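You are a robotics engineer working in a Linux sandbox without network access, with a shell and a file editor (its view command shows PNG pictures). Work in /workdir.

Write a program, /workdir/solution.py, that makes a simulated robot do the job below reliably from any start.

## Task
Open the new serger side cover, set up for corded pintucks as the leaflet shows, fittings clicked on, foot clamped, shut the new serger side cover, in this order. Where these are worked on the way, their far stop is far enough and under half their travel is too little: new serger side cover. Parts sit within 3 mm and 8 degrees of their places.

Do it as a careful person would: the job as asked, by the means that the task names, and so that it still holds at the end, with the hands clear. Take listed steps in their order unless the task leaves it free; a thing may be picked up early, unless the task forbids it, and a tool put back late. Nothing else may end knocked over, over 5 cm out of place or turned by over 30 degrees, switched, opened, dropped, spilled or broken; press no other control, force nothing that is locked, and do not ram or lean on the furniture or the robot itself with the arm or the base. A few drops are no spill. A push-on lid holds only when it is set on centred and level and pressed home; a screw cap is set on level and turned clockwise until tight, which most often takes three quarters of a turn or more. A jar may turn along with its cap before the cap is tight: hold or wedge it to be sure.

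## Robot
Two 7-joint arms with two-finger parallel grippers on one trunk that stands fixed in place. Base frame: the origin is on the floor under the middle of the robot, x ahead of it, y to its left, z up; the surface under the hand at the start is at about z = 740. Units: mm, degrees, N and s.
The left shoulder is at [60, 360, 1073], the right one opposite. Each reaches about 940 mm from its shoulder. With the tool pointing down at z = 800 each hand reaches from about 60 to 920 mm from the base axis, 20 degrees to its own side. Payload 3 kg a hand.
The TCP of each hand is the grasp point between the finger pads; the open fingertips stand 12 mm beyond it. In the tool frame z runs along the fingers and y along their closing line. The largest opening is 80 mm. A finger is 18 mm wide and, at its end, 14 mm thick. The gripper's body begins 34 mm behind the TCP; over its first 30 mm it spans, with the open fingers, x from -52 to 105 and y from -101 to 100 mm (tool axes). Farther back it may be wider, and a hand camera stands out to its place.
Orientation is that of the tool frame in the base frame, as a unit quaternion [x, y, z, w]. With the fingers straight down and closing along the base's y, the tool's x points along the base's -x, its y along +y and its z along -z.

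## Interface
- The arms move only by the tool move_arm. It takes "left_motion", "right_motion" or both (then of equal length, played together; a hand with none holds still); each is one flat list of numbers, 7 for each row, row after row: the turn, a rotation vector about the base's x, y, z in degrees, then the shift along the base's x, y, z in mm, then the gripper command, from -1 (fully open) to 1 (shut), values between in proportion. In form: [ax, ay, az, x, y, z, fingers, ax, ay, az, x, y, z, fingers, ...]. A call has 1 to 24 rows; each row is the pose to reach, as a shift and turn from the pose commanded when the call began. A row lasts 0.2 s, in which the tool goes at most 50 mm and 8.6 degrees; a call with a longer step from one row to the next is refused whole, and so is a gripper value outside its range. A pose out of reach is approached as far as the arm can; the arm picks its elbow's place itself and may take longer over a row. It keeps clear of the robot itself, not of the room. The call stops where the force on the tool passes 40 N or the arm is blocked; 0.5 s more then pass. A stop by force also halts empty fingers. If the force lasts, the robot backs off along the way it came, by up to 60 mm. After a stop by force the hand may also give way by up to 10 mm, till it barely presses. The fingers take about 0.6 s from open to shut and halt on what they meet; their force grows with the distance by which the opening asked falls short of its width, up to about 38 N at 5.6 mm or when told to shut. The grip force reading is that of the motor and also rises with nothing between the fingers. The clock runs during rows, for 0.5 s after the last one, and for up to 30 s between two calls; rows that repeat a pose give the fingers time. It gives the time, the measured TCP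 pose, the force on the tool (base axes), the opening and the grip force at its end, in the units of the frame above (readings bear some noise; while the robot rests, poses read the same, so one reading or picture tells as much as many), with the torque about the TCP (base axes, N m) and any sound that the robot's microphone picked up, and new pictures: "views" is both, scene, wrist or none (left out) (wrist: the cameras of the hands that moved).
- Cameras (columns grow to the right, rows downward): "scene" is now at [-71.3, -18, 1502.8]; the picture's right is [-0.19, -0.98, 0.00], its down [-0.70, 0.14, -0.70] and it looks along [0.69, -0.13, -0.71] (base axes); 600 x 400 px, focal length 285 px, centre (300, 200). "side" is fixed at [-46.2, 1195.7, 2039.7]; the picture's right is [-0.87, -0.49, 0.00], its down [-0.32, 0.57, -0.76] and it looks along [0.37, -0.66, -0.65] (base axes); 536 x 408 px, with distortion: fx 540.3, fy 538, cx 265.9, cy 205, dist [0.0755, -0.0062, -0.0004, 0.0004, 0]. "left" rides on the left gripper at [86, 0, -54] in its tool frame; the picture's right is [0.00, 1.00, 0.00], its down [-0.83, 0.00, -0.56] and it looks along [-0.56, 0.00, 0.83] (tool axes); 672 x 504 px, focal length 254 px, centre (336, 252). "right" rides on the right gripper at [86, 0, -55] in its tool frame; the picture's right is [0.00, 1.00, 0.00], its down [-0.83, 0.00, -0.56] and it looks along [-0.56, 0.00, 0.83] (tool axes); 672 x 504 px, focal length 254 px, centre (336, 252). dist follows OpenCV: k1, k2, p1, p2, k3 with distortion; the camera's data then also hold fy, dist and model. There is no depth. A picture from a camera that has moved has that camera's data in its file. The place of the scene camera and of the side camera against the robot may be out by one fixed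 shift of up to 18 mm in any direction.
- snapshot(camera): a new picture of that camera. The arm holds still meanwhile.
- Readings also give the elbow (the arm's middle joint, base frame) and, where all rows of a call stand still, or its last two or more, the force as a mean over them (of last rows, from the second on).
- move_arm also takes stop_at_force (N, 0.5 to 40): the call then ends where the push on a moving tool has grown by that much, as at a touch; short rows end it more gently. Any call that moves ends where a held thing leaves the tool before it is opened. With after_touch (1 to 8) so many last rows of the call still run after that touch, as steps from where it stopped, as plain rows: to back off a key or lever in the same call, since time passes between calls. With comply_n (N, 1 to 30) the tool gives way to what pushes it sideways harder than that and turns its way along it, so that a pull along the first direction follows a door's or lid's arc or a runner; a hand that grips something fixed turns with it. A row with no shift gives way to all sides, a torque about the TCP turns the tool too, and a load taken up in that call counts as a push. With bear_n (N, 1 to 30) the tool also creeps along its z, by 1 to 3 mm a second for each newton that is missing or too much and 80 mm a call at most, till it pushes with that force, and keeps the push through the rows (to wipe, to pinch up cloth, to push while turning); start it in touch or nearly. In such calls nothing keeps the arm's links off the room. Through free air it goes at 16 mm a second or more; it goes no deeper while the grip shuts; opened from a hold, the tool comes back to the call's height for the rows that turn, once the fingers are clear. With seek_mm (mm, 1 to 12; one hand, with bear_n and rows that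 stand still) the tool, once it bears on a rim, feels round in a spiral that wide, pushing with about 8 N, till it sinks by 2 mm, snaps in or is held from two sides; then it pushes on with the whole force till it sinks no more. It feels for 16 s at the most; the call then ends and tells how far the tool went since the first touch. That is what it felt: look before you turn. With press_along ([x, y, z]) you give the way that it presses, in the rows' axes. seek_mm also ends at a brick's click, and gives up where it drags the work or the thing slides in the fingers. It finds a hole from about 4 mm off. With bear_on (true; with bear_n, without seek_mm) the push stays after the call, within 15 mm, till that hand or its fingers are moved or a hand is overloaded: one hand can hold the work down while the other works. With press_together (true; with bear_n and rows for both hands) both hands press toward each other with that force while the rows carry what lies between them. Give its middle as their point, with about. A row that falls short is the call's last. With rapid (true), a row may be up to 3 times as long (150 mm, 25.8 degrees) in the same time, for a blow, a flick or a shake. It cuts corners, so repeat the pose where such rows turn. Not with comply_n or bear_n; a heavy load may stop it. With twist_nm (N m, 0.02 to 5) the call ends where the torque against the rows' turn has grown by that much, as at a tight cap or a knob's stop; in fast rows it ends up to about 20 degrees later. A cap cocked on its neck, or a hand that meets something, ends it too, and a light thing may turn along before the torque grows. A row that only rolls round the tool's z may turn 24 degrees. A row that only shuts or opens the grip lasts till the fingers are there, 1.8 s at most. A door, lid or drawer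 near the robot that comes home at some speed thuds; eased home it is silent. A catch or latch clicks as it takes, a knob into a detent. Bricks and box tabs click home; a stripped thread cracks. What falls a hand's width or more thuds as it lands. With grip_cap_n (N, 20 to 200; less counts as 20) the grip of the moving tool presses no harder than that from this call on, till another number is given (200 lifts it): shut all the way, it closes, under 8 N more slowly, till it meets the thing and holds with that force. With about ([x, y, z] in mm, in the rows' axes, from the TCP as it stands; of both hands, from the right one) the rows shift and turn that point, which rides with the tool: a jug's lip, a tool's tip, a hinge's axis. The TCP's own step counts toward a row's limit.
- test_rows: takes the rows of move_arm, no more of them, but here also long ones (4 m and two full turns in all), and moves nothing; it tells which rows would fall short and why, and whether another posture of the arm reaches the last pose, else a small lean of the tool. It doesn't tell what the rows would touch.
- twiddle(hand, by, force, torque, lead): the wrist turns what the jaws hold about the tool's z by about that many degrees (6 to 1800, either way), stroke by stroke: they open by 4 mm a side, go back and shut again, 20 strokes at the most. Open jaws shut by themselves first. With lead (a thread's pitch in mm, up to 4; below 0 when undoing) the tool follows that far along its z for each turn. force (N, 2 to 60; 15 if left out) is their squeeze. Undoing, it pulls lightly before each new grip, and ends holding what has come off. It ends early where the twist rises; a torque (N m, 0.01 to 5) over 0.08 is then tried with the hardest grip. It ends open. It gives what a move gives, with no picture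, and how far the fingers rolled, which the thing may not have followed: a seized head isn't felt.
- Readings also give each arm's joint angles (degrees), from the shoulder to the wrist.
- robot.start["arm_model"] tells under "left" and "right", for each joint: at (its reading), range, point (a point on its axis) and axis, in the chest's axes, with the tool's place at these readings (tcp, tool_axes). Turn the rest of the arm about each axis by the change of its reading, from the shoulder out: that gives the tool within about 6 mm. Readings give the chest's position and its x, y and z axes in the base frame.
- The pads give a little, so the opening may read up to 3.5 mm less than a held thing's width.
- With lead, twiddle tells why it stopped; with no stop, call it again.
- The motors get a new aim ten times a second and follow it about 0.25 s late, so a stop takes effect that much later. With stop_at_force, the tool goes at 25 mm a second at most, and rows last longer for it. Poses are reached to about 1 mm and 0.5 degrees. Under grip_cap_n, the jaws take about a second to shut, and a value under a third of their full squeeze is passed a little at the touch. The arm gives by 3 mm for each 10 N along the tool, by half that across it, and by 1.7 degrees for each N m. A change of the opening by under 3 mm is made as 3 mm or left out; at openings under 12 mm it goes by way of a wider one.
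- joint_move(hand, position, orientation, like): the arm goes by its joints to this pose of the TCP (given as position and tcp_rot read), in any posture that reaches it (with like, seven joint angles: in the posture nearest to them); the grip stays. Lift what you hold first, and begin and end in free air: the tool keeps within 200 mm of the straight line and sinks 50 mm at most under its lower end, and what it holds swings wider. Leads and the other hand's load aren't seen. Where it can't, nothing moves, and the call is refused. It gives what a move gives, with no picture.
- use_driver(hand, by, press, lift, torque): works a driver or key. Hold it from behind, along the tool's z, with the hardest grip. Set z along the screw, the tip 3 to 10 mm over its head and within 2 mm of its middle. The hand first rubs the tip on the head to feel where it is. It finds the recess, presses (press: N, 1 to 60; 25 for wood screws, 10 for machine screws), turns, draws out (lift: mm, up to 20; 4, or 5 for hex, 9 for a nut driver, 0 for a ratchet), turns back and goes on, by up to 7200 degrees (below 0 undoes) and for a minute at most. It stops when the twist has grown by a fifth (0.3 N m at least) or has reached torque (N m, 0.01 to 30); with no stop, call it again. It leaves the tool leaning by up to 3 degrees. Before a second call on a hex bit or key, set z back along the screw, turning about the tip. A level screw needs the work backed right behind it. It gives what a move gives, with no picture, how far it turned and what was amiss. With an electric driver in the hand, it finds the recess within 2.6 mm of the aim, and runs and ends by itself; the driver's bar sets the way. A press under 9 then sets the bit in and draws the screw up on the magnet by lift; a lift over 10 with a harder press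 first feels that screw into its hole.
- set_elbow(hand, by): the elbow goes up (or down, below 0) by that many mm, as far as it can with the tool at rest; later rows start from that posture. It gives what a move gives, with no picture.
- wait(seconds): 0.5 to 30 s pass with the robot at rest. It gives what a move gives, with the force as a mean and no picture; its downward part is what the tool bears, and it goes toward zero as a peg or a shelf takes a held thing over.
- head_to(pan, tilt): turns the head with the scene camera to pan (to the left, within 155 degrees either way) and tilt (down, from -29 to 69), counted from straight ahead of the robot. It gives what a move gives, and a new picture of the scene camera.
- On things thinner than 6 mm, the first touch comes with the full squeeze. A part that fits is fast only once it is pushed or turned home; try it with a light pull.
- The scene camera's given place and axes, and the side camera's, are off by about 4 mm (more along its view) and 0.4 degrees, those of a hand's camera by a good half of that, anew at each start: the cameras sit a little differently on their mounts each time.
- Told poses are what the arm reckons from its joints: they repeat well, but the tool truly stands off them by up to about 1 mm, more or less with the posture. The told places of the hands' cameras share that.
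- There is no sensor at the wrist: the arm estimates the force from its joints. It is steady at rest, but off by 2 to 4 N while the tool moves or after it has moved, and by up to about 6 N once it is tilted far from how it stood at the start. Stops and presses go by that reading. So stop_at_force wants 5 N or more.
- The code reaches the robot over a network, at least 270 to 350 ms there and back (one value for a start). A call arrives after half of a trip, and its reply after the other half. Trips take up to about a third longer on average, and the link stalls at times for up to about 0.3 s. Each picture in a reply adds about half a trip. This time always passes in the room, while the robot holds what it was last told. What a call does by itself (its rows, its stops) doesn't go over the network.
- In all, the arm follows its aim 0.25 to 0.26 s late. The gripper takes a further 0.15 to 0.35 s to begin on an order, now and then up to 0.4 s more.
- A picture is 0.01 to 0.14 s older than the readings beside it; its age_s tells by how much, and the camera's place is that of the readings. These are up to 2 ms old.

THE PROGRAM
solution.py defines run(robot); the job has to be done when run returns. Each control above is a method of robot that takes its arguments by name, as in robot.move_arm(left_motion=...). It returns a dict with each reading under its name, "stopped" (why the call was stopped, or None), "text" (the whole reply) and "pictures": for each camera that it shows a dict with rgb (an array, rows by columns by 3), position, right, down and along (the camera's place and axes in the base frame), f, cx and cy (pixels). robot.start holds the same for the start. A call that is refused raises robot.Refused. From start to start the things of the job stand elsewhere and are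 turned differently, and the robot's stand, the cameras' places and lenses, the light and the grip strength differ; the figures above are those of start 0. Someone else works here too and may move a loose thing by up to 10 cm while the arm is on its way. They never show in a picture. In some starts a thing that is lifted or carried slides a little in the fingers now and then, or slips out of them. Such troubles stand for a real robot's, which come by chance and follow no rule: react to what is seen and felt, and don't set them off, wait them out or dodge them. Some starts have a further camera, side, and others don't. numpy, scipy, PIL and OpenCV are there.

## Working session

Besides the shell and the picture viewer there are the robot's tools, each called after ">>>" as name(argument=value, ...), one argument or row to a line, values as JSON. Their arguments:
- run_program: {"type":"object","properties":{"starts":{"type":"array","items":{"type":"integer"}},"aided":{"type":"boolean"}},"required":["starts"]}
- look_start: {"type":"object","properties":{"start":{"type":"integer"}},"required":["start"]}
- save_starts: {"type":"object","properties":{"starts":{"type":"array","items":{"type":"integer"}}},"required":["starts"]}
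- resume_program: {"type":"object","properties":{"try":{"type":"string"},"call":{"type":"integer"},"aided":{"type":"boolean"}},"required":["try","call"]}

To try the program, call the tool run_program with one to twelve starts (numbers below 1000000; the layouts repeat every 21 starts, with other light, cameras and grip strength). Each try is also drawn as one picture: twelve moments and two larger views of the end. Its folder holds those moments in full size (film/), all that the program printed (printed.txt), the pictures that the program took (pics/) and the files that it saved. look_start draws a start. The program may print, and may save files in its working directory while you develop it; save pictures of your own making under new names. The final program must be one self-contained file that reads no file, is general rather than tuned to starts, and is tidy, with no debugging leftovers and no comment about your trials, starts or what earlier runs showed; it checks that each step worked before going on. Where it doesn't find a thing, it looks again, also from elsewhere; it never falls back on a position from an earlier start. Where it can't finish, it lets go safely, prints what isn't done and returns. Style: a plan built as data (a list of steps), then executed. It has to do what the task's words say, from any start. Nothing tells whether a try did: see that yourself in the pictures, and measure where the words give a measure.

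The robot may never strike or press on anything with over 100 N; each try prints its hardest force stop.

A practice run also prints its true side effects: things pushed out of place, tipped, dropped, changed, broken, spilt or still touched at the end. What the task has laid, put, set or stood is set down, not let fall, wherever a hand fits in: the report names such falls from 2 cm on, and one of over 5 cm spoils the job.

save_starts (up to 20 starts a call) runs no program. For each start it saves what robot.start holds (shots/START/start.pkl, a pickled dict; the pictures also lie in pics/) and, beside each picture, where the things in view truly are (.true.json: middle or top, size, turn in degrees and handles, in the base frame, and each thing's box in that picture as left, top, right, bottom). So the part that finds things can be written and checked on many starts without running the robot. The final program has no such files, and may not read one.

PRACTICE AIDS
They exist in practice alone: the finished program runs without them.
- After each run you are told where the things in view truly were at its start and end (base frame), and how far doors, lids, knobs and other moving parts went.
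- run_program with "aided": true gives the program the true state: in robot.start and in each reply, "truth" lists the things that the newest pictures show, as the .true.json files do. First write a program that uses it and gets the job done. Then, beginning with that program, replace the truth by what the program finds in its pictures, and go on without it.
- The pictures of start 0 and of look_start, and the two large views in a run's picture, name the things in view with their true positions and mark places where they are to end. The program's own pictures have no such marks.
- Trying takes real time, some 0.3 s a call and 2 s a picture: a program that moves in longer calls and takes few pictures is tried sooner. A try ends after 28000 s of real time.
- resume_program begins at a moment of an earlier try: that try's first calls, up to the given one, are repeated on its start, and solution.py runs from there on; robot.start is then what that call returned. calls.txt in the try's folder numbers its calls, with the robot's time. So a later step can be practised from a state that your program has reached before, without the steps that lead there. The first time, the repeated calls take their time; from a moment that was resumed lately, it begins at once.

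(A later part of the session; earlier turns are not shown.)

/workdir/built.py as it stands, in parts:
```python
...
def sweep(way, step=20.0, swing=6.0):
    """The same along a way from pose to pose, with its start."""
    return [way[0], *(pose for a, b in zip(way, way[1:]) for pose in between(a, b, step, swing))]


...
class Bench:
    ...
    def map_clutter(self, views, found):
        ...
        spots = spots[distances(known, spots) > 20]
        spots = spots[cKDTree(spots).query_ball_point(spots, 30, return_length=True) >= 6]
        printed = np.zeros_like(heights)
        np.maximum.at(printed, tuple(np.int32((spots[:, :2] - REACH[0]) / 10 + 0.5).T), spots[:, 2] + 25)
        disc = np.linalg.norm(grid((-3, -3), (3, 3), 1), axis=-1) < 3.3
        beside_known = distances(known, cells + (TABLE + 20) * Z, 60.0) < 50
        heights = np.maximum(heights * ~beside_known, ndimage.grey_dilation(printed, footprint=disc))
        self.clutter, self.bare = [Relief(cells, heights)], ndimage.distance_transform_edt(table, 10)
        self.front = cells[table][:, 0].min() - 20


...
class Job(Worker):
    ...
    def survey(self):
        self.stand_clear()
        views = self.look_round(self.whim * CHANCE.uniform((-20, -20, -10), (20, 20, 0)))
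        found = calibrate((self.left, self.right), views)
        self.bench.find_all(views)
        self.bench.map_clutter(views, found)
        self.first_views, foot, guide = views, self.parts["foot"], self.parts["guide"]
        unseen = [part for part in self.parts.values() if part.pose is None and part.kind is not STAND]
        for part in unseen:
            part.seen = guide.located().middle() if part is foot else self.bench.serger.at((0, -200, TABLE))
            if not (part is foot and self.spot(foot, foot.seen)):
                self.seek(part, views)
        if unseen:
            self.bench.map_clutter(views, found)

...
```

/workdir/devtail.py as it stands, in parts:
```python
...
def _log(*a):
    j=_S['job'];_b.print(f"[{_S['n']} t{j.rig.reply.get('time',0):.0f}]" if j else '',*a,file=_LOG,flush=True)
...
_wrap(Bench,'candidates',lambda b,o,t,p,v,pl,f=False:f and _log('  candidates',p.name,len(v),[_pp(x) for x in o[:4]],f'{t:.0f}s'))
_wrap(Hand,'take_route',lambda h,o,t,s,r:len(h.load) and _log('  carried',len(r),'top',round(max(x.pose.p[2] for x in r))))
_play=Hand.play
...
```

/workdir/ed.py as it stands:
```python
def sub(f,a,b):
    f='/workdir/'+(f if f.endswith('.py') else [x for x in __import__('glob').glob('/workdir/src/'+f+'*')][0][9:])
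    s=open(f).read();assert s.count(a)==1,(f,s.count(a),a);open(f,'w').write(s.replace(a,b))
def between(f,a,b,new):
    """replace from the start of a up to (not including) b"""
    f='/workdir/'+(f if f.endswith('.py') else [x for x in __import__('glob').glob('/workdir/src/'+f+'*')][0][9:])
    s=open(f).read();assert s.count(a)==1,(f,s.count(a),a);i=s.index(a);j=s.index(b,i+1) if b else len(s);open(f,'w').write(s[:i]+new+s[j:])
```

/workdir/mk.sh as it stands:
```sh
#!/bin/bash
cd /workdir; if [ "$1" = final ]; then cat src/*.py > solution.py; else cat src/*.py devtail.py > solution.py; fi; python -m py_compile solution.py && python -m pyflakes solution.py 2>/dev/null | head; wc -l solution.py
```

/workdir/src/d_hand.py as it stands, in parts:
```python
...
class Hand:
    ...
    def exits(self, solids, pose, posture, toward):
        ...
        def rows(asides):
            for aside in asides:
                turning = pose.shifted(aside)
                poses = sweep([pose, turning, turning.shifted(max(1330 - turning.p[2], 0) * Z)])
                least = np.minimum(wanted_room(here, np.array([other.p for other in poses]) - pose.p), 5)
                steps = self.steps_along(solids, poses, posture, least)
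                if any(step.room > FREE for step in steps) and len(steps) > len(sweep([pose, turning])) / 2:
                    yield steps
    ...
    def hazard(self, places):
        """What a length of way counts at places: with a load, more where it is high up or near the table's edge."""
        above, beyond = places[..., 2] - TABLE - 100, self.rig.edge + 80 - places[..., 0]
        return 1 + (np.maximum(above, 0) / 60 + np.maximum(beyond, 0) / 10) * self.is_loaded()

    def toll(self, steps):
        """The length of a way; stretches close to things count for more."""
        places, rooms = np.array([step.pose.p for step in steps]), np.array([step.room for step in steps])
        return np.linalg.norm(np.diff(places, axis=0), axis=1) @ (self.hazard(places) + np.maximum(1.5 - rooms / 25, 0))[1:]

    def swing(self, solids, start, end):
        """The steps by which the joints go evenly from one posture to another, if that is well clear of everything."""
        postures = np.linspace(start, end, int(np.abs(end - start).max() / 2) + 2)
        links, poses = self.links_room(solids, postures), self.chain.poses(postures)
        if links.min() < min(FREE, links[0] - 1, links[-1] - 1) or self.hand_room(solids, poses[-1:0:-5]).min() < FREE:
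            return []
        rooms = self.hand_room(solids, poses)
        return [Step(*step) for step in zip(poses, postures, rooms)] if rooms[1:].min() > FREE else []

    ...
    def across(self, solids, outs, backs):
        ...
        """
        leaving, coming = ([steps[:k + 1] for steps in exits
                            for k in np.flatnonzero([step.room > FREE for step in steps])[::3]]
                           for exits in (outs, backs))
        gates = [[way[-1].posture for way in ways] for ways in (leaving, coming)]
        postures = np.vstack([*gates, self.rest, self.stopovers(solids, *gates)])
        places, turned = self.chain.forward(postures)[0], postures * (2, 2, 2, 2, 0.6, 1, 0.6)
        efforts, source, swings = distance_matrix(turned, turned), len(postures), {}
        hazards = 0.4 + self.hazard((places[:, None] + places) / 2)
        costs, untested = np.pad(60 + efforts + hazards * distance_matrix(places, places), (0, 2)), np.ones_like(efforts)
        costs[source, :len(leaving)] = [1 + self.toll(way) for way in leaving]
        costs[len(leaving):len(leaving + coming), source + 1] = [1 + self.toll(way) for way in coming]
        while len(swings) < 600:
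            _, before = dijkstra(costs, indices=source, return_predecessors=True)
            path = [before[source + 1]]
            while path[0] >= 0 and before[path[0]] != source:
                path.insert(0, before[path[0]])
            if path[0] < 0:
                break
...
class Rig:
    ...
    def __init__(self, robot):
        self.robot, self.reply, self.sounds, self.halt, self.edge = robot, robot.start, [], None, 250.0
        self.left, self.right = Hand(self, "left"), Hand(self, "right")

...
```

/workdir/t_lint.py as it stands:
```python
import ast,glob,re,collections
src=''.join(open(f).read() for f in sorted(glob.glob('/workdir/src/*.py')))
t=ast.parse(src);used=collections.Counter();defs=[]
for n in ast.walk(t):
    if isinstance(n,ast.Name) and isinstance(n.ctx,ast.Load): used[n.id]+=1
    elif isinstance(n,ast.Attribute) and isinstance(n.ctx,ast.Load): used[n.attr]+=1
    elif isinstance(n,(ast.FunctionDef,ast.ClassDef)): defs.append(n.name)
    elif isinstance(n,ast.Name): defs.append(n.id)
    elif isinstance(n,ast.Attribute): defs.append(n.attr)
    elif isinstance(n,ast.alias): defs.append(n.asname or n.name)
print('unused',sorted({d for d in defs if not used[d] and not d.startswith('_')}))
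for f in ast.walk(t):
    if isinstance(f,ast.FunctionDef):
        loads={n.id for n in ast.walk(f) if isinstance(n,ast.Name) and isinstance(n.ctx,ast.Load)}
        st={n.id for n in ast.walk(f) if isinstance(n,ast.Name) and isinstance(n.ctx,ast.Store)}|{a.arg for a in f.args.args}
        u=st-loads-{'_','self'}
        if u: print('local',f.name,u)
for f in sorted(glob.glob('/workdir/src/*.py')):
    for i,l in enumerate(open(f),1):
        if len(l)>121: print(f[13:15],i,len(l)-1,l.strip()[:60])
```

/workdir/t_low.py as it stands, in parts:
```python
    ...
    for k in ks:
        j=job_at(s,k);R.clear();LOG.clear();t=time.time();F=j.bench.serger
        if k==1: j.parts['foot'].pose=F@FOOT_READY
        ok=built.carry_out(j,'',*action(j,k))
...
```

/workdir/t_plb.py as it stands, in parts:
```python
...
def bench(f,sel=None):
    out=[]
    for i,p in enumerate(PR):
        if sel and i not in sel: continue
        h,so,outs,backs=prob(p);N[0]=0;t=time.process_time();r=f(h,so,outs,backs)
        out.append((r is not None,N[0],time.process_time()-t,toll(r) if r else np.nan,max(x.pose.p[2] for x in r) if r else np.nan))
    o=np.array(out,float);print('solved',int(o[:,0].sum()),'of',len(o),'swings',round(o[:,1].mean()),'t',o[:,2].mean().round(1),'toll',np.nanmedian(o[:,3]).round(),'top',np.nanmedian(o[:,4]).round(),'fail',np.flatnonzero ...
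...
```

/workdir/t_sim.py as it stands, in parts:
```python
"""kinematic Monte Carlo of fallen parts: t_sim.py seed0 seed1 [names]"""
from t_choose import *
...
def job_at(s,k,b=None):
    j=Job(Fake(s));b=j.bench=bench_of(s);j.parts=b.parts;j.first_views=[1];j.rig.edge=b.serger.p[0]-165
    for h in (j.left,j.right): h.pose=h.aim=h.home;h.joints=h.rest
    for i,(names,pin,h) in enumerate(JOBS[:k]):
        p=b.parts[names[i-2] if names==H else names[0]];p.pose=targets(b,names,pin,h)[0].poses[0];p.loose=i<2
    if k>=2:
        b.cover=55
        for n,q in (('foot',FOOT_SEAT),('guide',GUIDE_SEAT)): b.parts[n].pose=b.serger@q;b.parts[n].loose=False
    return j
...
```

```bash
cd /workdir && export OMP_NUM_THREADS=1 && cat > e_tmp.py <<'E'
from ed import *
sub('d_',' and len(steps) > len(sweep([pose, turning])) / 2:',':')
between('d_','    def toll(self','    def swing(self','''    def toll(self, steps):
        """The length of a way; stretches close to things count for more."""
        places, rooms = np.array([step.pose.p for step in steps]), np.array([step.room for step in steps])
        weights = self.hazard(places) + np.maximum(1.5 - rooms / 25, 0)
        return np.linalg.norm(np.diff(places, axis=0), axis=1) @ weights[1:]

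''')
sub('d_','''        hazards = 0.4 + self.hazard((places[:, None] + places) / 2)
        costs, untested = np.pad(60 + efforts + hazards * distance_matrix(places, places), (0, 2)), np.ones_like(efforts)
''','''        tolls = (0.4 + self.hazard((places[:, None] + places) / 2)) * distance_matrix(places, places)
        costs, untested = np.pad(60 + efforts + tolls, (0, 2)), np.ones_like(efforts)
''')
sub('d_','self.rig.edge + 80','self.rig.table_edge + 80')
sub('d_','''        self.robot, self.reply, self.sounds, self.halt, self.edge = robot, robot.start, [], None, 250.0
''','''        self.robot, self.reply, self.sounds, self.halt, self.table_edge = robot, robot.start, [], None, 0.0
''')
sub('t_sim.py','j.rig.edge','j.rig.table_edge')
sub('h_','self.front = cells[table][:, 0].min() - 20','self.front = cells[table][:, 0].min()')
sub('k_','''        self.first_views, foot, guide = views, self.parts["foot"], self.parts["guide"]
''','''        self.first_views, self.rig.table_edge = views, self.bench.front
        foot, guide = self.parts["foot"], self.parts["guide"]
''')
sub('devtail.py',"_log('  carried',len(r),'top',round(max(x.pose.p[2] for x in r)))","_log('  carried',len(r),'top',round(max(x.pose.p[2] for x in r)),'edge',round(min(x.pose.p[0] for x in r)-h.rig.table_edge))")
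sub('devtail.py',"j.bench.serger\n    _pickle.dump","j.bench.serger;_log('front',j.bench.front,F and F.p[0]-165)\n    _pickle.dump")
E
python e_tmp.py; python t_lint.py; ./mk.sh; rm -rf /tmp/src_057; cp -r src /tmp/src_057; (timeout 250 python t_low.py "[1,8]" "list(range(2,11))" > /tmp/low_b.txt 2>&1 &) ; timeout 250 python t_low.py "[4,13]" "list(range(2,11))" 2>&1 | cut -c1-200; sleep 10; cut -c1-200 /tmp/low_b.txt
```

```text
unused []
2623 solution.py
2 2 top,mean z,len,edge [1123. 1040.  726.  191.    2.] max top 1146.0 min edge 111.0 max t 3.0
3 2 top,mean z,len,edge [1116. 1037.  623.  216.    2.] max top 1159.0 min edge 152.0 max t 3.0
4 2 top,mean z,len,edge [1.067e+03 1.011e+03 3.640e+02 2.430e+02 1.000e+00] max top 1067.0 min edge 180.0 max t 1.0
5 2 top,mean z,len,edge [1167. 1096.  555.  386.    2.] max top 1199.0 min edge 381.0 max t 2.0
6 2 top,mean z,len,edge [1147. 1081.  615.  257.    2.] max top 1167.0 min edge 150.0 max t 2.0
7 2 top,mean z,len,edge [1.118e+03 1.070e+03 3.370e+02 2.350e+02 1.000e+00] max top 1128.0 min edge 153.0 max t 1.0
8 2 top,mean z,len,edge [1.067e+03 9.990e+02 4.880e+02 1.110e+02 1.000e+00] max top 1070.0 min edge 42.0 max t 2.0
9 2 top,mean z,len,edge [1.042e+03 9.820e+02 3.100e+02 1.370e+02 1.000e+00] max top 1043.0 min edge 36.0 max t 1.0
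10 2 top,mean z,len,edge [1338. 1187.  431.  374.    9.] max top 1338.0 min edge 374.0 max t 12.0
```

>>> run_program(
  starts=[146,147,148,149,150,151,152,153,154,155,156,157],
)

```text
start 146: the program ran to its end; ended at 1074 s after 519 calls; force stops 0; side effects: none; picture: runs/057_start146/film.png
truly, at the start (base frame, mm): new serger side cover middle [479.0, 31.0, 809.0], turned to -0.0 degrees (shut 0.0, open 55.0); corded tuck foot middle [523.0, 235.0, 764.0], turned -106.0 degrees; cone holder middle [528.0, -231.0, 762.0], turned -95.0 degrees; serger cone middle [680.0, -429.0, 796.0], turned -82.0 degrees; cone holder middle [549.0, -336.0, 762.0], turned -90.0 degrees; serger cone middle [780.0, -459.0, 796.0], turned -82.0 degrees; cone holder middle [673.0, -526.0, 762.0], turned -52.0 degrees; serger cone middle [668.0, -342.0, 796.0], turned -113.0 degrees; cord reel middle [617.0, -251.0, 758.0], turned -74.0 degrees; pintuck guide middle [513.0, 185.0, 763.0], turned -106.0 degrees; reel cap middle [477.0, -313.0, 746.0], turned -105.0 degrees; thread bar middle [978.0, -323.0, 840.0], turned 177.0 degrees; new serger stitch length dial middle [622.0, -233.0, 962.0], turned to 90.0 degrees (shut 0.0, open 180.0); new serger hem selector middle [571.0, -182.0, 964.0], slid to -0.0 (shut 0.0, open 14.0); new serger speed slider middle [526.0, -50.0, 959.0], slid to 0.0 (shut 0.0, open 20.0); new serger presser foot lever middle [491.0, 98.0, 912.0], turned to 0.0 degrees (shut 0.0, open 50.0)
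truly, at the end (base frame, mm): new serger side cover middle [479.0, 31.0, 809.0], turned to 0.0 degrees (shut 0.0, open 55.0); corded tuck foot middle [513.0, -6.0, 859.0], turned -70.0 degrees; cone holder middle [771.0, -194.0, 971.0], turned -30.0 degrees; serger cone middle [726.0, -54.0, 1009.0], turned -82.0 degrees; cone holder middle [750.0, -121.0, 971.0], turned 115.0 degrees; serger cone middle [750.0, -121.0, 1009.0], turned -57.0 degrees; cone holder middle [725.0, -53.0, 971.0], turned 158.0 degrees; serger cone middle [771.0, -195.0, 1009.0], turned -73.0 degrees; cord reel middle [685.0, -230.0, 967.0], turned -80.0 degrees; pintuck guide middle [470.0, -18.0, 856.0], turned -70.0 degrees; reel cap middle [685.0, -230.0, 991.0], turned -76.0 degrees; thread bar middle [686.0, -123.0, 1198.0], turned -69.0 degrees; new serger stitch length dial middle [622.0, -233.0, 962.0], turned to 90.0 degrees (shut 0.0, open 180.0); new serger hem selector middle [571.0, -182.0, 964.0], slid to -0.0 (shut 0.0, open 14.0)
truly, parts that move: new serger side cover turns from 0 (shut) to 55 (open) degrees: -0 at the start, -0 to 55 on the way, 0 at the end; new serger stitch length dial turns from 0 (shut) to 180 (open) degrees: 90 at the start, 90 to 90 on the way, 90 at the end; new serger hem selector slides from 0 (shut) to 14 (open) mm: -0 at the start, -0 to -0 on the way, -0 at the end; new serger speed slider slides from 0 (shut) to 20 (open) mm: 0 at the start, 0 to 0 on the way, 0 at the end; new serger presser foot lever turns from 0 (shut) to 50 (open) degrees: 0 at the start, 0 to 50 on the way, 50 at the end; new serger threading door turns from 0 (shut) to 85 (open) degrees: -0 at the start, -0 to -0 on the way, -0 at the end; new serger differential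 feed lever turns from -15 (shut) to 38 (open) degrees: -0 at the start, -0 to -0 on the way, -0 at the end; new serger needle bar slides from 0 (shut) to 14 (open) mm: -0 at the start, -0 to -0 on the way, -0 at the end
[247] trouble: put a cone holder on the left pin: the right hand finds no way
calls 519 cpu 129

start 147: the program ran to its end; ended at 1039 s after 495 calls; force stops 0; side effects: none; picture: runs/057_start147/film.png
truly, at the start (base frame, mm): new serger side cover middle [479.0, 31.0, 809.0], turned to -0.0 degrees (shut 0.0, open 55.0); corded tuck foot middle [593.0, 250.0, 764.0], turned -81.0 degrees; cone holder middle [605.0, -250.0, 762.0], turned -110.0 degrees; serger cone middle [760.0, -444.0, 796.0], turned -95.0 degrees; cone holder middle [587.0, -406.0, 762.0], turned -95.0 degrees; serger cone middle [675.0, -543.0, 796.0], turned -88.0 degrees; cone holder middle [547.0, -521.0, 762.0], turned -95.0 degrees; serger cone middle [663.0, -399.0, 796.0], turned -106.0 degrees; cord reel middle [394.0, -301.0, 758.0], turned -106.0 degrees; pintuck guide middle [605.0, 200.0, 763.0], turned -81.0 degrees; reel cap middle [512.0, -310.0, 746.0], turned -103.0 degrees; thread bar middle [830.0, -279.0, 840.0], turned -177.0 degrees; new serger speed slider middle [526.0, -50.0, 959.0], slid to 0.0 (shut 0.0, open 20.0); new serger hem selector middle [571.0, -182.0, 964.0], slid to -0.0 (shut 0.0, open 14.0); new serger stitch length dial middle [622.0, -233.0, 962.0], turned to 90.0 degrees (shut 0.0, open 180.0); new serger presser foot lever middle [491.0, 98.0, 912.0], turned to 0.0 degrees (shut 0.0, open 50.0)
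truly, at the end (base frame, mm): new serger side cover middle [479.0, 31.0, 809.0], turned to 0.0 degrees (shut 0.0, open 55.0); corded tuck foot middle [513.0, -6.0, 859.0], turned -70.0 degrees; cone holder middle [771.0, -194.0, 971.0], turned -80.0 degrees; serger cone middle [725.0, -54.0, 1009.0], turned -85.0 degrees; cone holder middle [726.0, -53.0, 971.0], turned 110.0 degrees; serger cone middle [750.0, -121.0, 1009.0], turned -68.0 degrees; cone holder middle [750.0, -121.0, 971.0], turned 126.0 degrees; serger cone middle [771.0, -194.0, 1009.0], turned -66.0 degrees; cord reel middle [685.0, -230.0, 967.0], turned 90.0 degrees; pintuck guide middle [470.0, -18.0, 856.0], turned -70.0 degrees; reel cap middle [685.0, -230.0, 991.0], turned -73.0 degrees; thread bar middle [686.0, -122.0, 1198.0], turned -70.0 degrees; new serger stitch length dial middle [622.0, -233.0, 962.0], turned to 90.0 degrees (shut 0.0, open 180.0); new serger hem selector middle [571.0, -182.0, 964.0], slid to -0.0 (shut 0.0, open 14.0)
truly, parts that move: new serger side cover turns from 0 (shut) to 55 (open) degrees: -0 at the start, -0 to 55 on the way, 0 at the end; new serger speed slider slides from 0 (shut) to 20 (open) mm: 0 at the start, 0 to 0 on the way, 0 at the end; new serger hem selector slides from 0 (shut) to 14 (open) mm: -0 at the start, -0 to -0 on the way, -0 at the end; new serger stitch length dial turns from 0 (shut) to 180 (open) degrees: 90 at the start, 90 to 90 on the way, 90 at the end; new serger presser foot lever turns from 0 (shut) to 50 (open) degrees: 0 at the start, 0 to 50 on the way, 50 at the end; new serger threading door turns from 0 (shut) to 85 (open) degrees: -0 at the start, -0 to -0 on the way, -0 at the end; new serger needle bar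 slides from 0 (shut) to 14 (open) mm: -0 at the start, -0 to -0 on the way, -0 at the end; new serger presser bar slides from 0 (shut) to 7 (open) mm: 0 at the start, 0 to 6.5 on the way, 6.5 at the end
[218] trouble: put a cone holder on the middle pin: no longer in its place: holder 1
calls 495 cpu 122

start 148: the program ran to its end; ended at 1058 s after 498 calls; force stops 0; side effects: none; picture: runs/057_start148/film.png
truly, at the start (base frame, mm): new serger side cover middle [479.0, 31.0, 809.0], turned to -0.0 degrees (shut 0.0, open 55.0); corded tuck foot middle [540.0, 351.0, 764.0], turned -122.0 degrees; cone holder middle [505.0, -313.0, 762.0], turned -121.0 degrees; serger cone middle [785.0, -312.0, 796.0], turned -88.0 degrees; cone holder middle [658.0, -373.0, 762.0], turned -93.0 degrees; serger cone middle [746.0, -524.0, 796.0], turned -126.0 degrees; cone holder middle [514.0, -512.0, 762.0], turned -77.0 degrees; serger cone middle [545.0, -224.0, 796.0], turned -102.0 degrees; cord reel middle [395.0, -276.0, 758.0], turned -111.0 degrees; pintuck guide middle [517.0, 305.0, 763.0], turned -122.0 degrees; reel cap middle [590.0, -345.0, 746.0], turned -56.0 degrees; thread bar middle [972.0, -294.0, 840.0], turned -154.0 degrees; new serger hem selector middle [571.0, -182.0, 964.0], slid to -0.0 (shut 0.0, open 14.0); new serger stitch length dial middle [622.0, -233.0, 962.0], turned to 90.0 degrees (shut 0.0, open 180.0); new serger presser foot lever middle [491.0, 98.0, 912.0], turned to 0.0 degrees (shut 0.0, open 50.0); new serger speed slider middle [526.0, -50.0, 959.0], slid to 0.0 (shut 0.0, open 20.0)
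truly, at the end (base frame, mm): new serger side cover middle [479.0, 31.0, 809.0], turned to 0.0 degrees (shut 0.0, open 55.0); corded tuck foot middle [513.0, -6.0, 859.0], turned -71.0 degrees; cone holder middle [772.0, -194.0, 971.0], turned -51.0 degrees; serger cone middle [726.0, -54.0, 1009.0], turned -139.0 degrees; cone holder middle [726.0, -53.0, 971.0], turned 112.0 degrees; serger cone middle [751.0, -122.0, 1009.0], turned -106.0 degrees; cone holder middle [750.0, -121.0, 971.0], turned 128.0 degrees; serger cone middle [772.0, -195.0, 1009.0], turned -77.0 degrees; cord reel middle [686.0, -231.0, 967.0], turned 60.0 degrees; pintuck guide middle [470.0, -18.0, 856.0], turned -71.0 degrees; reel cap middle [685.0, -230.0, 991.0], turned -24.0 degrees; thread bar middle [686.0, -122.0, 1198.0], turned -70.0 degrees; new serger stitch length dial middle [622.0, -233.0, 962.0], turned to 90.0 degrees (shut 0.0, open 180.0); new serger hem selector middle [571.0, -182.0, 964.0], slid to -0.0 (shut 0.0, open 14.0)
truly, parts that move: new serger side cover turns from 0 (shut) to 55 (open) degrees: -0 at the start, -0 to 55 on the way, 0 at the end; new serger hem selector slides from 0 (shut) to 14 (open) mm: -0 at the start, -0 to -0 on the way, -0 at the end; new serger stitch length dial turns from 0 (shut) to 180 (open) degrees: 90 at the start, 90 to 90 on the way, 90 at the end; new serger presser foot lever turns from 0 (shut) to 50 (open) degrees: 0 at the start, 0 to 50 on the way, 50 at the end; new serger speed slider slides from 0 (shut) to 20 (open) mm: 0 at the start, 0 to 0 on the way, 0 at the end; new serger threading door turns from 0 (shut) to 85 (open) degrees: -0 at the start, -0 to -0 on the way, -0 at the end; new serger needle bar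 slides from 0 (shut) to 14 (open) mm: -0 at the start, -0 to -0 on the way, -0 at the end; new serger presser bar slides from 0 (shut) to 7 (open) mm: 0 at the start, 0 to 6.6 on the way, 6.5 at the end
calls 498 cpu 125

start 149: the program ran to its end; ended at 1110 s after 498 calls; force stops 1, the hardest at 56 N; side effects: none; picture: runs/057_start149/film.png
truly, at the start (base frame, mm): new serger side cover middle [529.0, 81.0, 809.0], turned to -0.0 degrees (shut 0.0, open 55.0); corded tuck foot middle [741.0, 295.0, 764.0], turned -105.0 degrees; cone holder middle [636.0, -295.0, 762.0], turned -71.0 degrees; serger cone middle [708.0, -381.0, 796.0], turned -90.0 degrees; cone holder middle [631.0, -380.0, 762.0], turned -81.0 degrees; serger cone middle [715.0, -494.0, 796.0], turned -101.0 degrees; cone holder middle [558.0, -476.0, 762.0], turned -114.0 degrees; serger cone middle [822.0, -224.0, 796.0], turned -102.0 degrees; cord reel middle [535.0, -242.0, 758.0], turned -83.0 degrees; pintuck guide middle [732.0, 244.0, 763.0], turned -105.0 degrees; reel cap middle [440.0, -235.0, 746.0], turned -88.0 degrees; thread bar middle [927.0, -356.0, 840.0], turned -154.0 degrees; new serger stitch length dial middle [672.0, -183.0, 962.0], turned to 90.0 degrees (shut 0.0, open 180.0); new serger presser foot lever middle [541.0, 148.0, 912.0], turned to 0.0 degrees (shut 0.0, open 50.0); new serger hem selector middle [621.0, -132.0, 964.0], slid to -0.0 (shut 0.0, open 14.0); new serger speed slider middle [576.0, 0.0, 959.0], slid to 0.0 (shut 0.0, open 20.0)
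truly, at the end (base frame, mm): new serger side cover middle [529.0, 81.0, 809.0], turned to 0.0 degrees (shut 0.0, open 55.0); corded tuck foot middle [564.0, 43.0, 859.0], turned -71.0 degrees; cone holder middle [822.0, -143.0, 971.0], turned 61.0 degrees; serger cone middle [776.0, -2.0, 1009.0], turned 130.0 degrees; cone holder middle [800.0, -70.0, 971.0], turned -166.0 degrees; serger cone middle [801.0, -70.0, 1009.0], turned -155.0 degrees; cone holder middle [776.0, -2.0, 971.0], turned 62.0 degrees; serger cone middle [821.0, -144.0, 1009.0], turned -117.0 degrees; cord reel middle [736.0, -180.0, 967.0], turned 82.0 degrees; pintuck guide middle [521.0, 32.0, 856.0], turned -71.0 degrees; reel cap middle [735.0, -180.0, 991.0], turned -57.0 degrees; thread bar middle [736.0, -72.0, 1198.0], turned -70.0 degrees
truly, parts that move: new serger side cover turns from 0 (shut) to 55 (open) degrees: -0 at the start, -0 to 55 on the way, 0 at the end; new serger stitch length dial turns from 0 (shut) to 180 (open) degrees: 90 at the start, 90 to 90 on the way, 90 at the end; new serger presser foot lever turns from 0 (shut) to 50 (open) degrees: 0 at the start, 0 to 50 on the way, 50 at the end; new serger hem selector slides from 0 (shut) to 14 (open) mm: -0 at the start, -0 to -0 on the way, -0 at the end; new serger speed slider slides from 0 (shut) to 20 (open) mm: 0 at the start, 0 to 0 on the way, 0 at the end; new serger threading door turns from 0 (shut) to 85 (open) degrees: -0 at the start, -0 to -0 on the way, -0 at the end; new serger needle bar slides from 0 (shut) to 14 (open) mm: -0 at the start, -0 to -0 on the way, -0 at the end; new serger presser bar slides from 0 (shut) to 7 (open) mm: 0 at the start, 0 to 6.6 on the way, 6.5 at the end
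calls 498 cpu 177

start 150: the program ran to its end; ended at 1008 s after 483 calls; force stops 0; side effects: none; picture: runs/057_start150/film.png
truly, at the start (base frame, mm): new serger side cover middle [429.0, 81.0, 809.0], turned to -0.0 degrees (shut 0.0, open 55.0); corded tuck foot middle [478.0, 272.0, 764.0], turned -122.0 degrees; cone holder middle [499.0, -299.0, 762.0], turned -96.0 degrees; serger cone middle [642.0, -386.0, 796.0], turned -89.0 degrees; cone holder middle [561.0, -380.0, 762.0], turned -75.0 degrees; serger cone middle [734.0, -402.0, 796.0], turned -70.0 degrees; cone holder middle [445.0, -495.0, 762.0], turned -65.0 degrees; serger cone middle [617.0, -256.0, 796.0], turned -93.0 degrees; cord reel middle [509.0, -195.0, 758.0], turned -56.0 degrees; pintuck guide middle [455.0, 227.0, 763.0], turned -122.0 degrees; reel cap middle [459.0, -370.0, 746.0], turned -85.0 degrees; thread bar middle [840.0, -259.0, 840.0], turned -148.0 degrees; new serger stitch length dial middle [572.0, -183.0, 962.0], turned to 90.0 degrees (shut 0.0, open 180.0); new serger hem selector middle [521.0, -132.0, 964.0], slid to -0.0 (shut 0.0, open 14.0); new serger presser foot lever middle [441.0, 148.0, 912.0], turned to 0.0 degrees (shut 0.0, open 50.0); new serger speed slider middle [476.0, 0.0, 959.0], slid to 0.0 (shut 0.0, open 20.0)
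truly, at the end (base frame, mm): new serger side cover middle [429.0, 81.0, 809.0], turned to 0.0 degrees (shut 0.0, open 55.0); corded tuck foot middle [464.0, 44.0, 859.0], turned -70.0 degrees; cone holder middle [722.0, -144.0, 971.0], turned -26.0 degrees; serger cone middle [676.0, -4.0, 1009.0], turned -89.0 degrees; cone holder middle [700.0, -71.0, 971.0], turned 135.0 degrees; serger cone middle [701.0, -72.0, 1009.0], turned -51.0 degrees; cone holder middle [676.0, -3.0, 971.0], turned 95.0 degrees; serger cone middle [722.0, -145.0, 1009.0], turned -63.0 degrees; cord reel middle [636.0, -180.0, 967.0], turned 15.0 degrees; pintuck guide middle [420.0, 32.0, 856.0], turned -71.0 degrees; reel cap middle [635.0, -180.0, 991.0], turned -55.0 degrees; thread bar middle [636.0, -72.0, 1198.0], turned -70.0 degrees; new serger stitch length dial middle [572.0, -183.0, 962.0], turned to 90.0 degrees (shut 0.0, open 180.0); new serger hem selector middle [521.0, -132.0, 964.0], slid to -0.0 (shut 0.0, open 14.0)
truly, parts that move: new serger side cover turns from 0 (shut) to 55 (open) degrees: -0 at the start, -0 to 55 on the way, 0 at the end; new serger stitch length dial turns from 0 (shut) to 180 (open) degrees: 90 at the start, 90 to 90 on the way, 90 at the end; new serger hem selector slides from 0 (shut) to 14 (open) mm: -0 at the start, -0 to -0 on the way, -0 at the end; new serger presser foot lever turns from 0 (shut) to 50 (open) degrees: 0 at the start, 0 to 50 on the way, 50 at the end; new serger speed slider slides from 0 (shut) to 20 (open) mm: 0 at the start, 0 to 0 on the way, 0 at the end; new serger threading door turns from 0 (shut) to 85 (open) degrees: -0 at the start, -0 to -0 on the way, -0 at the end; new serger presser bar slides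 from 0 (shut) to 7 (open) mm: 0 at the start, 0 to 6.6 on the way, 6.6 at the end; new serger needle bar slides from 0 (shut) to 14 (open) mm: -0 at the start, -0 to -0 on the way, -0 at the end
calls 483 cpu 116

start 151: the program ran to its end; ended at 1112 s after 536 calls; force stops 0; side effects: none; picture: runs/057_start151/film.png
truly, at the start (base frame, mm): new serger side cover middle [429.0, -19.0, 809.0], turned to -0.0 degrees (shut 0.0, open 55.0); corded tuck foot middle [474.0, 287.0, 764.0], turned -111.0 degrees; cone holder middle [579.0, -306.0, 762.0], turned -68.0 degrees; serger cone middle [712.0, -397.0, 796.0], turned -72.0 degrees; cone holder middle [641.0, -494.0, 762.0], turned -71.0 degrees; serger cone middle [669.0, -582.0, 796.0], turned -117.0 degrees; cone holder middle [458.0, -605.0, 762.0], turned -65.0 degrees; serger cone middle [606.0, -391.0, 796.0], turned -86.0 degrees; cord reel middle [504.0, -295.0, 758.0], turned -66.0 degrees; pintuck guide middle [460.0, 238.0, 763.0], turned -111.0 degrees; reel cap middle [559.0, -494.0, 746.0], turned -76.0 degrees; thread bar middle [918.0, -308.0, 840.0], turned -175.0 degrees; new serger stitch length dial middle [572.0, -283.0, 962.0], turned to 90.0 degrees (shut 0.0, open 180.0); new serger hem selector middle [521.0, -232.0, 964.0], slid to -0.0 (shut 0.0, open 14.0); new serger speed slider middle [476.0, -100.0, 959.0], slid to 0.0 (shut 0.0, open 20.0); new serger threading door middle [524.0, -231.0, 850.0], turned to -0.0 degrees (shut 0.0, open 85.0)
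truly, at the end (base frame, mm): new serger side cover middle [429.0, -19.0, 809.0], turned to 0.0 degrees (shut 0.0, open 55.0); corded tuck foot middle [464.0, -57.0, 859.0], turned -69.0 degrees; cone holder middle [721.0, -244.0, 971.0], turned -53.0 degrees; serger cone middle [675.0, -104.0, 1009.0], turned -72.0 degrees; cone holder middle [676.0, -103.0, 971.0], turned 129.0 degrees; serger cone middle [700.0, -171.0, 1009.0], turned -92.0 degrees; cone holder middle [700.0, -171.0, 971.0], turned 44.0 degrees; serger cone middle [721.0, -244.0, 1009.0], turned -40.0 degrees; cord reel middle [636.0, -280.0, 967.0], turned 19.0 degrees; pintuck guide middle [420.0, -68.0, 856.0], turned -70.0 degrees; reel cap middle [635.0, -280.0, 991.0], turned -47.0 degrees; thread bar middle [636.0, -172.0, 1198.0], turned -70.0 degrees; new serger stitch length dial middle [572.0, -283.0, 962.0], turned to 90.0 degrees (shut 0.0, open 180.0); new serger hem selector middle [521.0, -232.0, 964.0], slid to -0.0 (shut 0.0, open 14.0)
truly, parts that move: new serger side cover turns from 0 (shut) to 55 (open) degrees: -0 at the start, -0 to 55 on the way, 0 at the end; new serger stitch length dial turns from 0 (shut) to 180 (open) degrees: 90 at the start, 90 to 90 on the way, 90 at the end; new serger hem selector slides from 0 (shut) to 14 (open) mm: -0 at the start, -0 to -0 on the way, -0 at the end; new serger speed slider slides from 0 (shut) to 20 (open) mm: 0 at the start, 0 to 0 on the way, 0 at the end; new serger threading door turns from 0 (shut) to 85 (open) degrees: -0 at the start, -0 to -0 on the way, -0 at the end; new serger presser foot lever turns from 0 (shut) to 50 (open) degrees: 0 at the start, 0 to 50 on the way, 50 at the end; new serger presser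 bar slides from 0 (shut) to 7 (open) mm: 0 at the start, 0 to 6.6 on the way, 6.6 at the end; new serger needle bar slides from 0 (shut) to 14 (open) mm: -0 at the start, -0 to -0 on the way, -0 at the end
calls 536 cpu 120

start 152: the program ran to its end; ended at 1106 s after 528 calls; force stops 0; side effects: none; picture: runs/057_start152/film.png
truly, at the start (base frame, mm): new serger side cover middle [429.0, 81.0, 809.0], turned to -0.0 degrees (shut 0.0, open 55.0); corded tuck foot middle [602.0, 377.0, 764.0], turned -55.0 degrees; cone holder middle [490.0, -259.0, 762.0], turned -75.0 degrees; serger cone middle [611.0, -374.0, 796.0], turned -92.0 degrees; cone holder middle [524.0, -376.0, 762.0], turned -92.0 degrees; serger cone middle [605.0, -491.0, 796.0], turned -94.0 degrees; cone holder middle [521.0, -479.0, 762.0], turned -120.0 degrees; serger cone middle [613.0, -271.0, 796.0], turned -67.0 degrees; cord reel middle [456.0, -187.0, 758.0], turned -78.0 degrees; pintuck guide middle [634.0, 337.0, 763.0], turned -55.0 degrees; reel cap middle [458.0, -394.0, 746.0], turned -96.0 degrees; thread bar middle [785.0, -402.0, 840.0], turned 151.0 degrees; new serger stitch length dial middle [572.0, -183.0, 962.0], turned to 90.0 degrees (shut 0.0, open 180.0); new serger hem selector middle [521.0, -132.0, 964.0], slid to -0.0 (shut 0.0, open 14.0); new serger speed slider middle [476.0, 0.0, 959.0], slid to 0.0 (shut 0.0, open 20.0); new serger presser foot lever middle [441.0, 148.0, 912.0], turned to 0.0 degrees (shut 0.0, open 50.0)
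truly, at the end (base frame, mm): new serger side cover middle [429.0, 81.0, 809.0], turned to 0.0 degrees (shut 0.0, open 55.0); corded tuck foot middle [463.0, 44.0, 859.0], turned -70.0 degrees; cone holder middle [722.0, -144.0, 971.0], turned -5.0 degrees; serger cone middle [676.0, -4.0, 1009.0], turned -92.0 degrees; cone holder middle [676.0, -2.0, 971.0], turned 69.0 degrees; serger cone middle [701.0, -71.0, 1009.0], turned -74.0 degrees; cone holder middle [700.0, -70.0, 971.0], turned 91.0 degrees; serger cone middle [722.0, -145.0, 1009.0], turned -67.0 degrees; cord reel middle [636.0, -180.0, 967.0], turned -53.0 degrees; pintuck guide middle [421.0, 32.0, 856.0], turned -71.0 degrees; reel cap middle [635.0, -180.0, 991.0], turned -65.0 degrees; thread bar middle [636.0, -72.0, 1198.0], turned -70.0 degrees; new serger presser foot lever middle [446.0, 150.0, 900.0], turned to 50.0 degrees (shut 0.0, open 50.0); new serger stitch length dial middle [572.0, -183.0, 962.0], turned to 90.0 degrees (shut 0.0, open 180.0); new serger hem selector middle [521.0, -132.0, 964.0], slid to -0.0 (shut 0.0, open 14.0)
truly, parts that move: new serger side cover turns from 0 (shut) to 55 (open) degrees: -0 at the start, -0 to 55 on the way, 0 at the end; new serger stitch length dial turns from 0 (shut) to 180 (open) degrees: 90 at the start, 90 to 90 on the way, 90 at the end; new serger hem selector slides from 0 (shut) to 14 (open) mm: -0 at the start, -0 to -0 on the way, -0 at the end; new serger speed slider slides from 0 (shut) to 20 (open) mm: 0 at the start, 0 to 0 on the way, 0 at the end; new serger presser foot lever turns from 0 (shut) to 50 (open) degrees: 0 at the start, 0 to 50 on the way, 50 at the end; new serger threading door turns from 0 (shut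) to 85 (open) degrees: -0 at the start, -0 to -0 on the way, -0 at the end; new serger presser bar slides from 0 (shut) to 7 (open) mm: 0 at the start, 0 to 6.6 on the way, 6.5 at the end; new serger needle bar slides from 0 (shut) to 14 (open) mm: -0 at the start, -0 to -0 on the way, -0 at the end
[342] trouble: put the blue cone on the right pin: what was gripped has slipped out of the fingers
calls 528 cpu 136

start 153: the program ran to its end; ended at 1151 s after 564 calls; force stops 0; side effects: none; picture: runs/057_start153/film.png
truly, at the start (base frame, mm): new serger side cover middle [479.0, -69.0, 809.0], turned to -0.0 degrees (shut 0.0, open 55.0); corded tuck foot middle [497.0, 116.0, 764.0], turned -94.0 degrees; cone holder middle [528.0, -418.0, 762.0], turned -112.0 degrees; serger cone middle [670.0, -542.0, 796.0], turned -94.0 degrees; cone holder middle [589.0, -511.0, 762.0], turned -108.0 degrees; serger cone middle [795.0, -598.0, 796.0], turned -97.0 degrees; cone holder middle [594.0, -627.0, 762.0], turned -73.0 degrees; serger cone middle [693.0, -384.0, 796.0], turned -57.0 degrees; cord reel middle [530.0, -295.0, 758.0], turned -109.0 degrees; pintuck guide middle [497.0, 65.0, 763.0], turned -94.0 degrees; reel cap middle [610.0, -435.0, 746.0], turned -91.0 degrees; thread bar middle [850.0, -486.0, 840.0], turned 165.0 degrees; new serger speed slider middle [526.0, -150.0, 959.0], slid to 0.0 (shut 0.0, open 20.0); new serger presser foot lever middle [491.0, -2.0, 912.0], turned to 0.0 degrees (shut 0.0, open 50.0); new serger stitch length dial middle [622.0, -333.0, 962.0], turned to 90.0 degrees (shut 0.0, open 180.0); new serger hem selector middle [571.0, -282.0, 964.0], slid to -0.0 (shut 0.0, open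 14.0)
truly, at the end (base frame, mm): new serger side cover middle [479.0, -69.0, 809.0], turned to 0.0 degrees (shut 0.0, open 55.0); corded tuck foot middle [514.0, -106.0, 859.0], turned -68.0 degrees; cone holder middle [771.0, -294.0, 971.0], turned -37.0 degrees; serger cone middle [724.0, -153.0, 1009.0], turned -94.0 degrees; cone holder middle [725.0, -152.0, 971.0], turned 118.0 degrees; serger cone middle [750.0, -221.0, 1009.0], turned -82.0 degrees; cone holder middle [749.0, -220.0, 971.0], turned 127.0 degrees; serger cone middle [772.0, -292.0, 1009.0], turned -58.0 degrees; cord reel middle [685.0, -329.0, 967.0], turned -49.0 degrees; pintuck guide middle [470.0, -118.0, 856.0], turned -70.0 degrees; reel cap middle [686.0, -330.0, 991.0], turned -60.0 degrees; thread bar middle [686.0, -222.0, 1198.0], turned -70.0 degrees; new serger hem selector middle [571.0, -282.0, 964.0], slid to -0.0 (shut 0.0, open 14.0); new serger stitch length dial middle [622.0, -333.0, 962.0], turned to 90.0 degrees (shut 0.0, open 180.0); new serger speed slider middle [526.0, -150.0, 959.0], slid to 0.0 (shut 0.0, open 20.0)
truly, parts that move: new serger side cover turns from 0 (shut) to 55 (open) degrees: -0 at the start, -0 to 55 on the way, 0 at the end; new serger speed slider slides from 0 (shut) to 20 (open) mm: 0 at the start, 0 to 0 on the way, 0 at the end; new serger presser foot lever turns from 0 (shut) to 50 (open) degrees: 0 at the start, 0 to 50 on the way, 50 at the end; new serger stitch length dial turns from 0 (shut) to 180 (open) degrees: 90 at the start, 90 to 90 on the way, 90 at the end; new serger hem selector slides from 0 (shut) to 14 (open) mm: -0 at the start, -0 to -0 on the way, -0 at the end; new serger threading door turns from 0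 (shut) to 85 (open) degrees: -0 at the start, -0 to -0 on the way, -0 at the end; new serger needle bar slides from 0 (shut) to 14 (open) mm: -0 at the start, -0 to -0 on the way, -0 at the end; new serger presser bar slides from 0 (shut) to 7 (open) mm: 0 at the start, 0 to 6.5 on the way, 6.5 at the end
calls 564 cpu 124

start 154: the program ran to its end; ended at 1102 s after 513 calls; force stops 0; side effects: none; picture: runs/057_start154/film.png
truly, at the start (base frame, mm): new serger side cover middle [479.0, 31.0, 809.0], turned to -0.0 degrees (shut 0.0, open 55.0); corded tuck foot middle [566.0, 386.0, 764.0], turned -89.0 degrees; cone holder middle [676.0, -360.0, 762.0], turned -59.0 degrees; serger cone middle [790.0, -412.0, 796.0], turned -62.0 degrees; cone holder middle [591.0, -374.0, 762.0], turned -62.0 degrees; serger cone middle [670.0, -514.0, 796.0], turned -119.0 degrees; cone holder middle [582.0, -512.0, 762.0], turned -110.0 degrees; serger cone middle [564.0, -252.0, 796.0], turned -120.0 degrees; cord reel middle [482.0, -341.0, 758.0], turned -79.0 degrees; pintuck guide middle [570.0, 336.0, 763.0], turned -89.0 degrees; reel cap middle [401.0, -333.0, 746.0], turned -79.0 degrees; thread bar middle [854.0, -284.0, 840.0], turned 176.0 degrees; new serger stitch length dial middle [622.0, -233.0, 962.0], turned to 90.0 degrees (shut 0.0, open 180.0); new serger hem selector middle [571.0, -182.0, 964.0], slid to -0.0 (shut 0.0, open 14.0); new serger speed slider middle [526.0, -50.0, 959.0], slid to 0.0 (shut 0.0, open 20.0); new serger presser foot lever middle [491.0, 98.0, 912.0], turned to 0.0 degrees (shut 0.0, open 50.0)
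truly, at the end (base frame, mm): new serger side cover middle [479.0, 31.0, 809.0], turned to 0.0 degrees (shut 0.0, open 55.0); corded tuck foot middle [514.0, -6.0, 859.0], turned -69.0 degrees; cone holder middle [771.0, -193.0, 971.0], turned 16.0 degrees; serger cone middle [725.0, -53.0, 1009.0], turned -62.0 degrees; cone holder middle [726.0, -53.0, 971.0], turned 143.0 degrees; serger cone middle [750.0, -121.0, 1009.0], turned -99.0 degrees; cone holder middle [750.0, -120.0, 971.0], turned 95.0 degrees; serger cone middle [771.0, -195.0, 1009.0], turned -105.0 degrees; cord reel middle [685.0, -230.0, 967.0], turned 95.0 degrees; pintuck guide middle [470.0, -18.0, 856.0], turned -71.0 degrees; reel cap middle [686.0, -230.0, 991.0], turned -64.0 degrees; thread bar middle [686.0, -122.0, 1198.0], turned -69.0 degrees; new serger stitch length dial middle [622.0, -233.0, 962.0], turned to 90.0 degrees (shut 0.0, open 180.0); new serger hem selector middle [571.0, -182.0, 964.0], slid to -0.0 (shut 0.0, open 14.0)
truly, parts that move: new serger side cover turns from 0 (shut) to 55 (open) degrees: -0 at the start, -0 to 55 on the way, 0 at the end; new serger stitch length dial turns from 0 (shut) to 180 (open) degrees: 90 at the start, 90 to 90 on the way, 90 at the end; new serger hem selector slides from 0 (shut) to 14 (open) mm: -0 at the start, -0 to -0 on the way, -0 at the end; new serger speed slider slides from 0 (shut) to 20 (open) mm: 0 at the start, 0 to 0 on the way, 0 at the end; new serger presser foot lever turns from 0 (shut) to 50 (open) degrees: 0 at the start, 0 to 50 on the way, 50 at the end; new serger threading door turns from 0 (shut) to 85 (open) degrees: -0 at the start, -0 to -0 on the way, -0 at the end; new serger needle bar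 slides from 0 (shut) to 14 (open) mm: -0 at the start, -0 to -0 on the way, -0 at the end; new serger presser bar slides from 0 (shut) to 7 (open) mm: 0 at the start, 0 to 6.6 on the way, 6.5 at the end
calls 513 cpu 124

start 155: the program ran to its end; ended at 1086 s after 518 calls; force stops 0; side effects: none; picture: runs/057_start155/film.png
truly, at the start (base frame, mm): new serger side cover middle [429.0, 81.0, 809.0], turned to -0.0 degrees (shut 0.0, open 55.0); corded tuck foot middle [546.0, 354.0, 764.0], turned -54.0 degrees; cone holder middle [483.0, -253.0, 762.0], turned -81.0 degrees; serger cone middle [715.0, -272.0, 796.0], turned -107.0 degrees; cone holder middle [583.0, -369.0, 762.0], turned -78.0 degrees; serger cone middle [683.0, -437.0, 796.0], turned -125.0 degrees; cone holder middle [574.0, -490.0, 762.0], turned -100.0 degrees; serger cone middle [618.0, -278.0, 796.0], turned -65.0 degrees; cord reel middle [483.0, -172.0, 758.0], turned -74.0 degrees; pintuck guide middle [580.0, 315.0, 763.0], turned -54.0 degrees; reel cap middle [340.0, -354.0, 746.0], turned -93.0 degrees; thread bar middle [934.0, -251.0, 840.0], turned -154.0 degrees; new serger hem selector middle [521.0, -132.0, 964.0], slid to -0.0 (shut 0.0, open 14.0); new serger stitch length dial middle [572.0, -183.0, 962.0], turned to 90.0 degrees (shut 0.0, open 180.0); new serger speed slider middle [476.0, 0.0, 959.0], slid to 0.0 (shut 0.0, open 20.0); new serger presser foot lever middle [441.0, 148.0, 912.0], turned to 0.0 degrees (shut 0.0, open 50.0)
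truly, at the end (base frame, mm): new serger side cover middle [429.0, 81.0, 809.0], turned to 0.0 degrees (shut 0.0, open 55.0); corded tuck foot middle [464.0, 42.0, 859.0], turned -71.0 degrees; cone holder middle [676.0, -3.0, 971.0], turned 80.0 degrees; serger cone middle [674.0, -4.0, 1009.0], turned -172.0 degrees; cone holder middle [721.0, -144.0, 971.0], turned 12.0 degrees; serger cone middle [700.0, -72.0, 1009.0], turned -105.0 degrees; cone holder middle [700.0, -71.0, 971.0], turned 85.0 degrees; serger cone middle [721.0, -146.0, 1009.0], turned -31.0 degrees; cord reel middle [635.0, -179.0, 967.0], turned -4.0 degrees; pintuck guide middle [420.0, 32.0, 856.0], turned -70.0 degrees; reel cap middle [636.0, -180.0, 991.0], turned -17.0 degrees; thread bar middle [636.0, -72.0, 1198.0], turned -69.0 degrees; new serger stitch length dial middle [572.0, -183.0, 962.0], turned to 90.0 degrees (shut 0.0, open 180.0); new serger hem selector middle [521.0, -132.0, 964.0], slid to -0.0 (shut 0.0, open 14.0)
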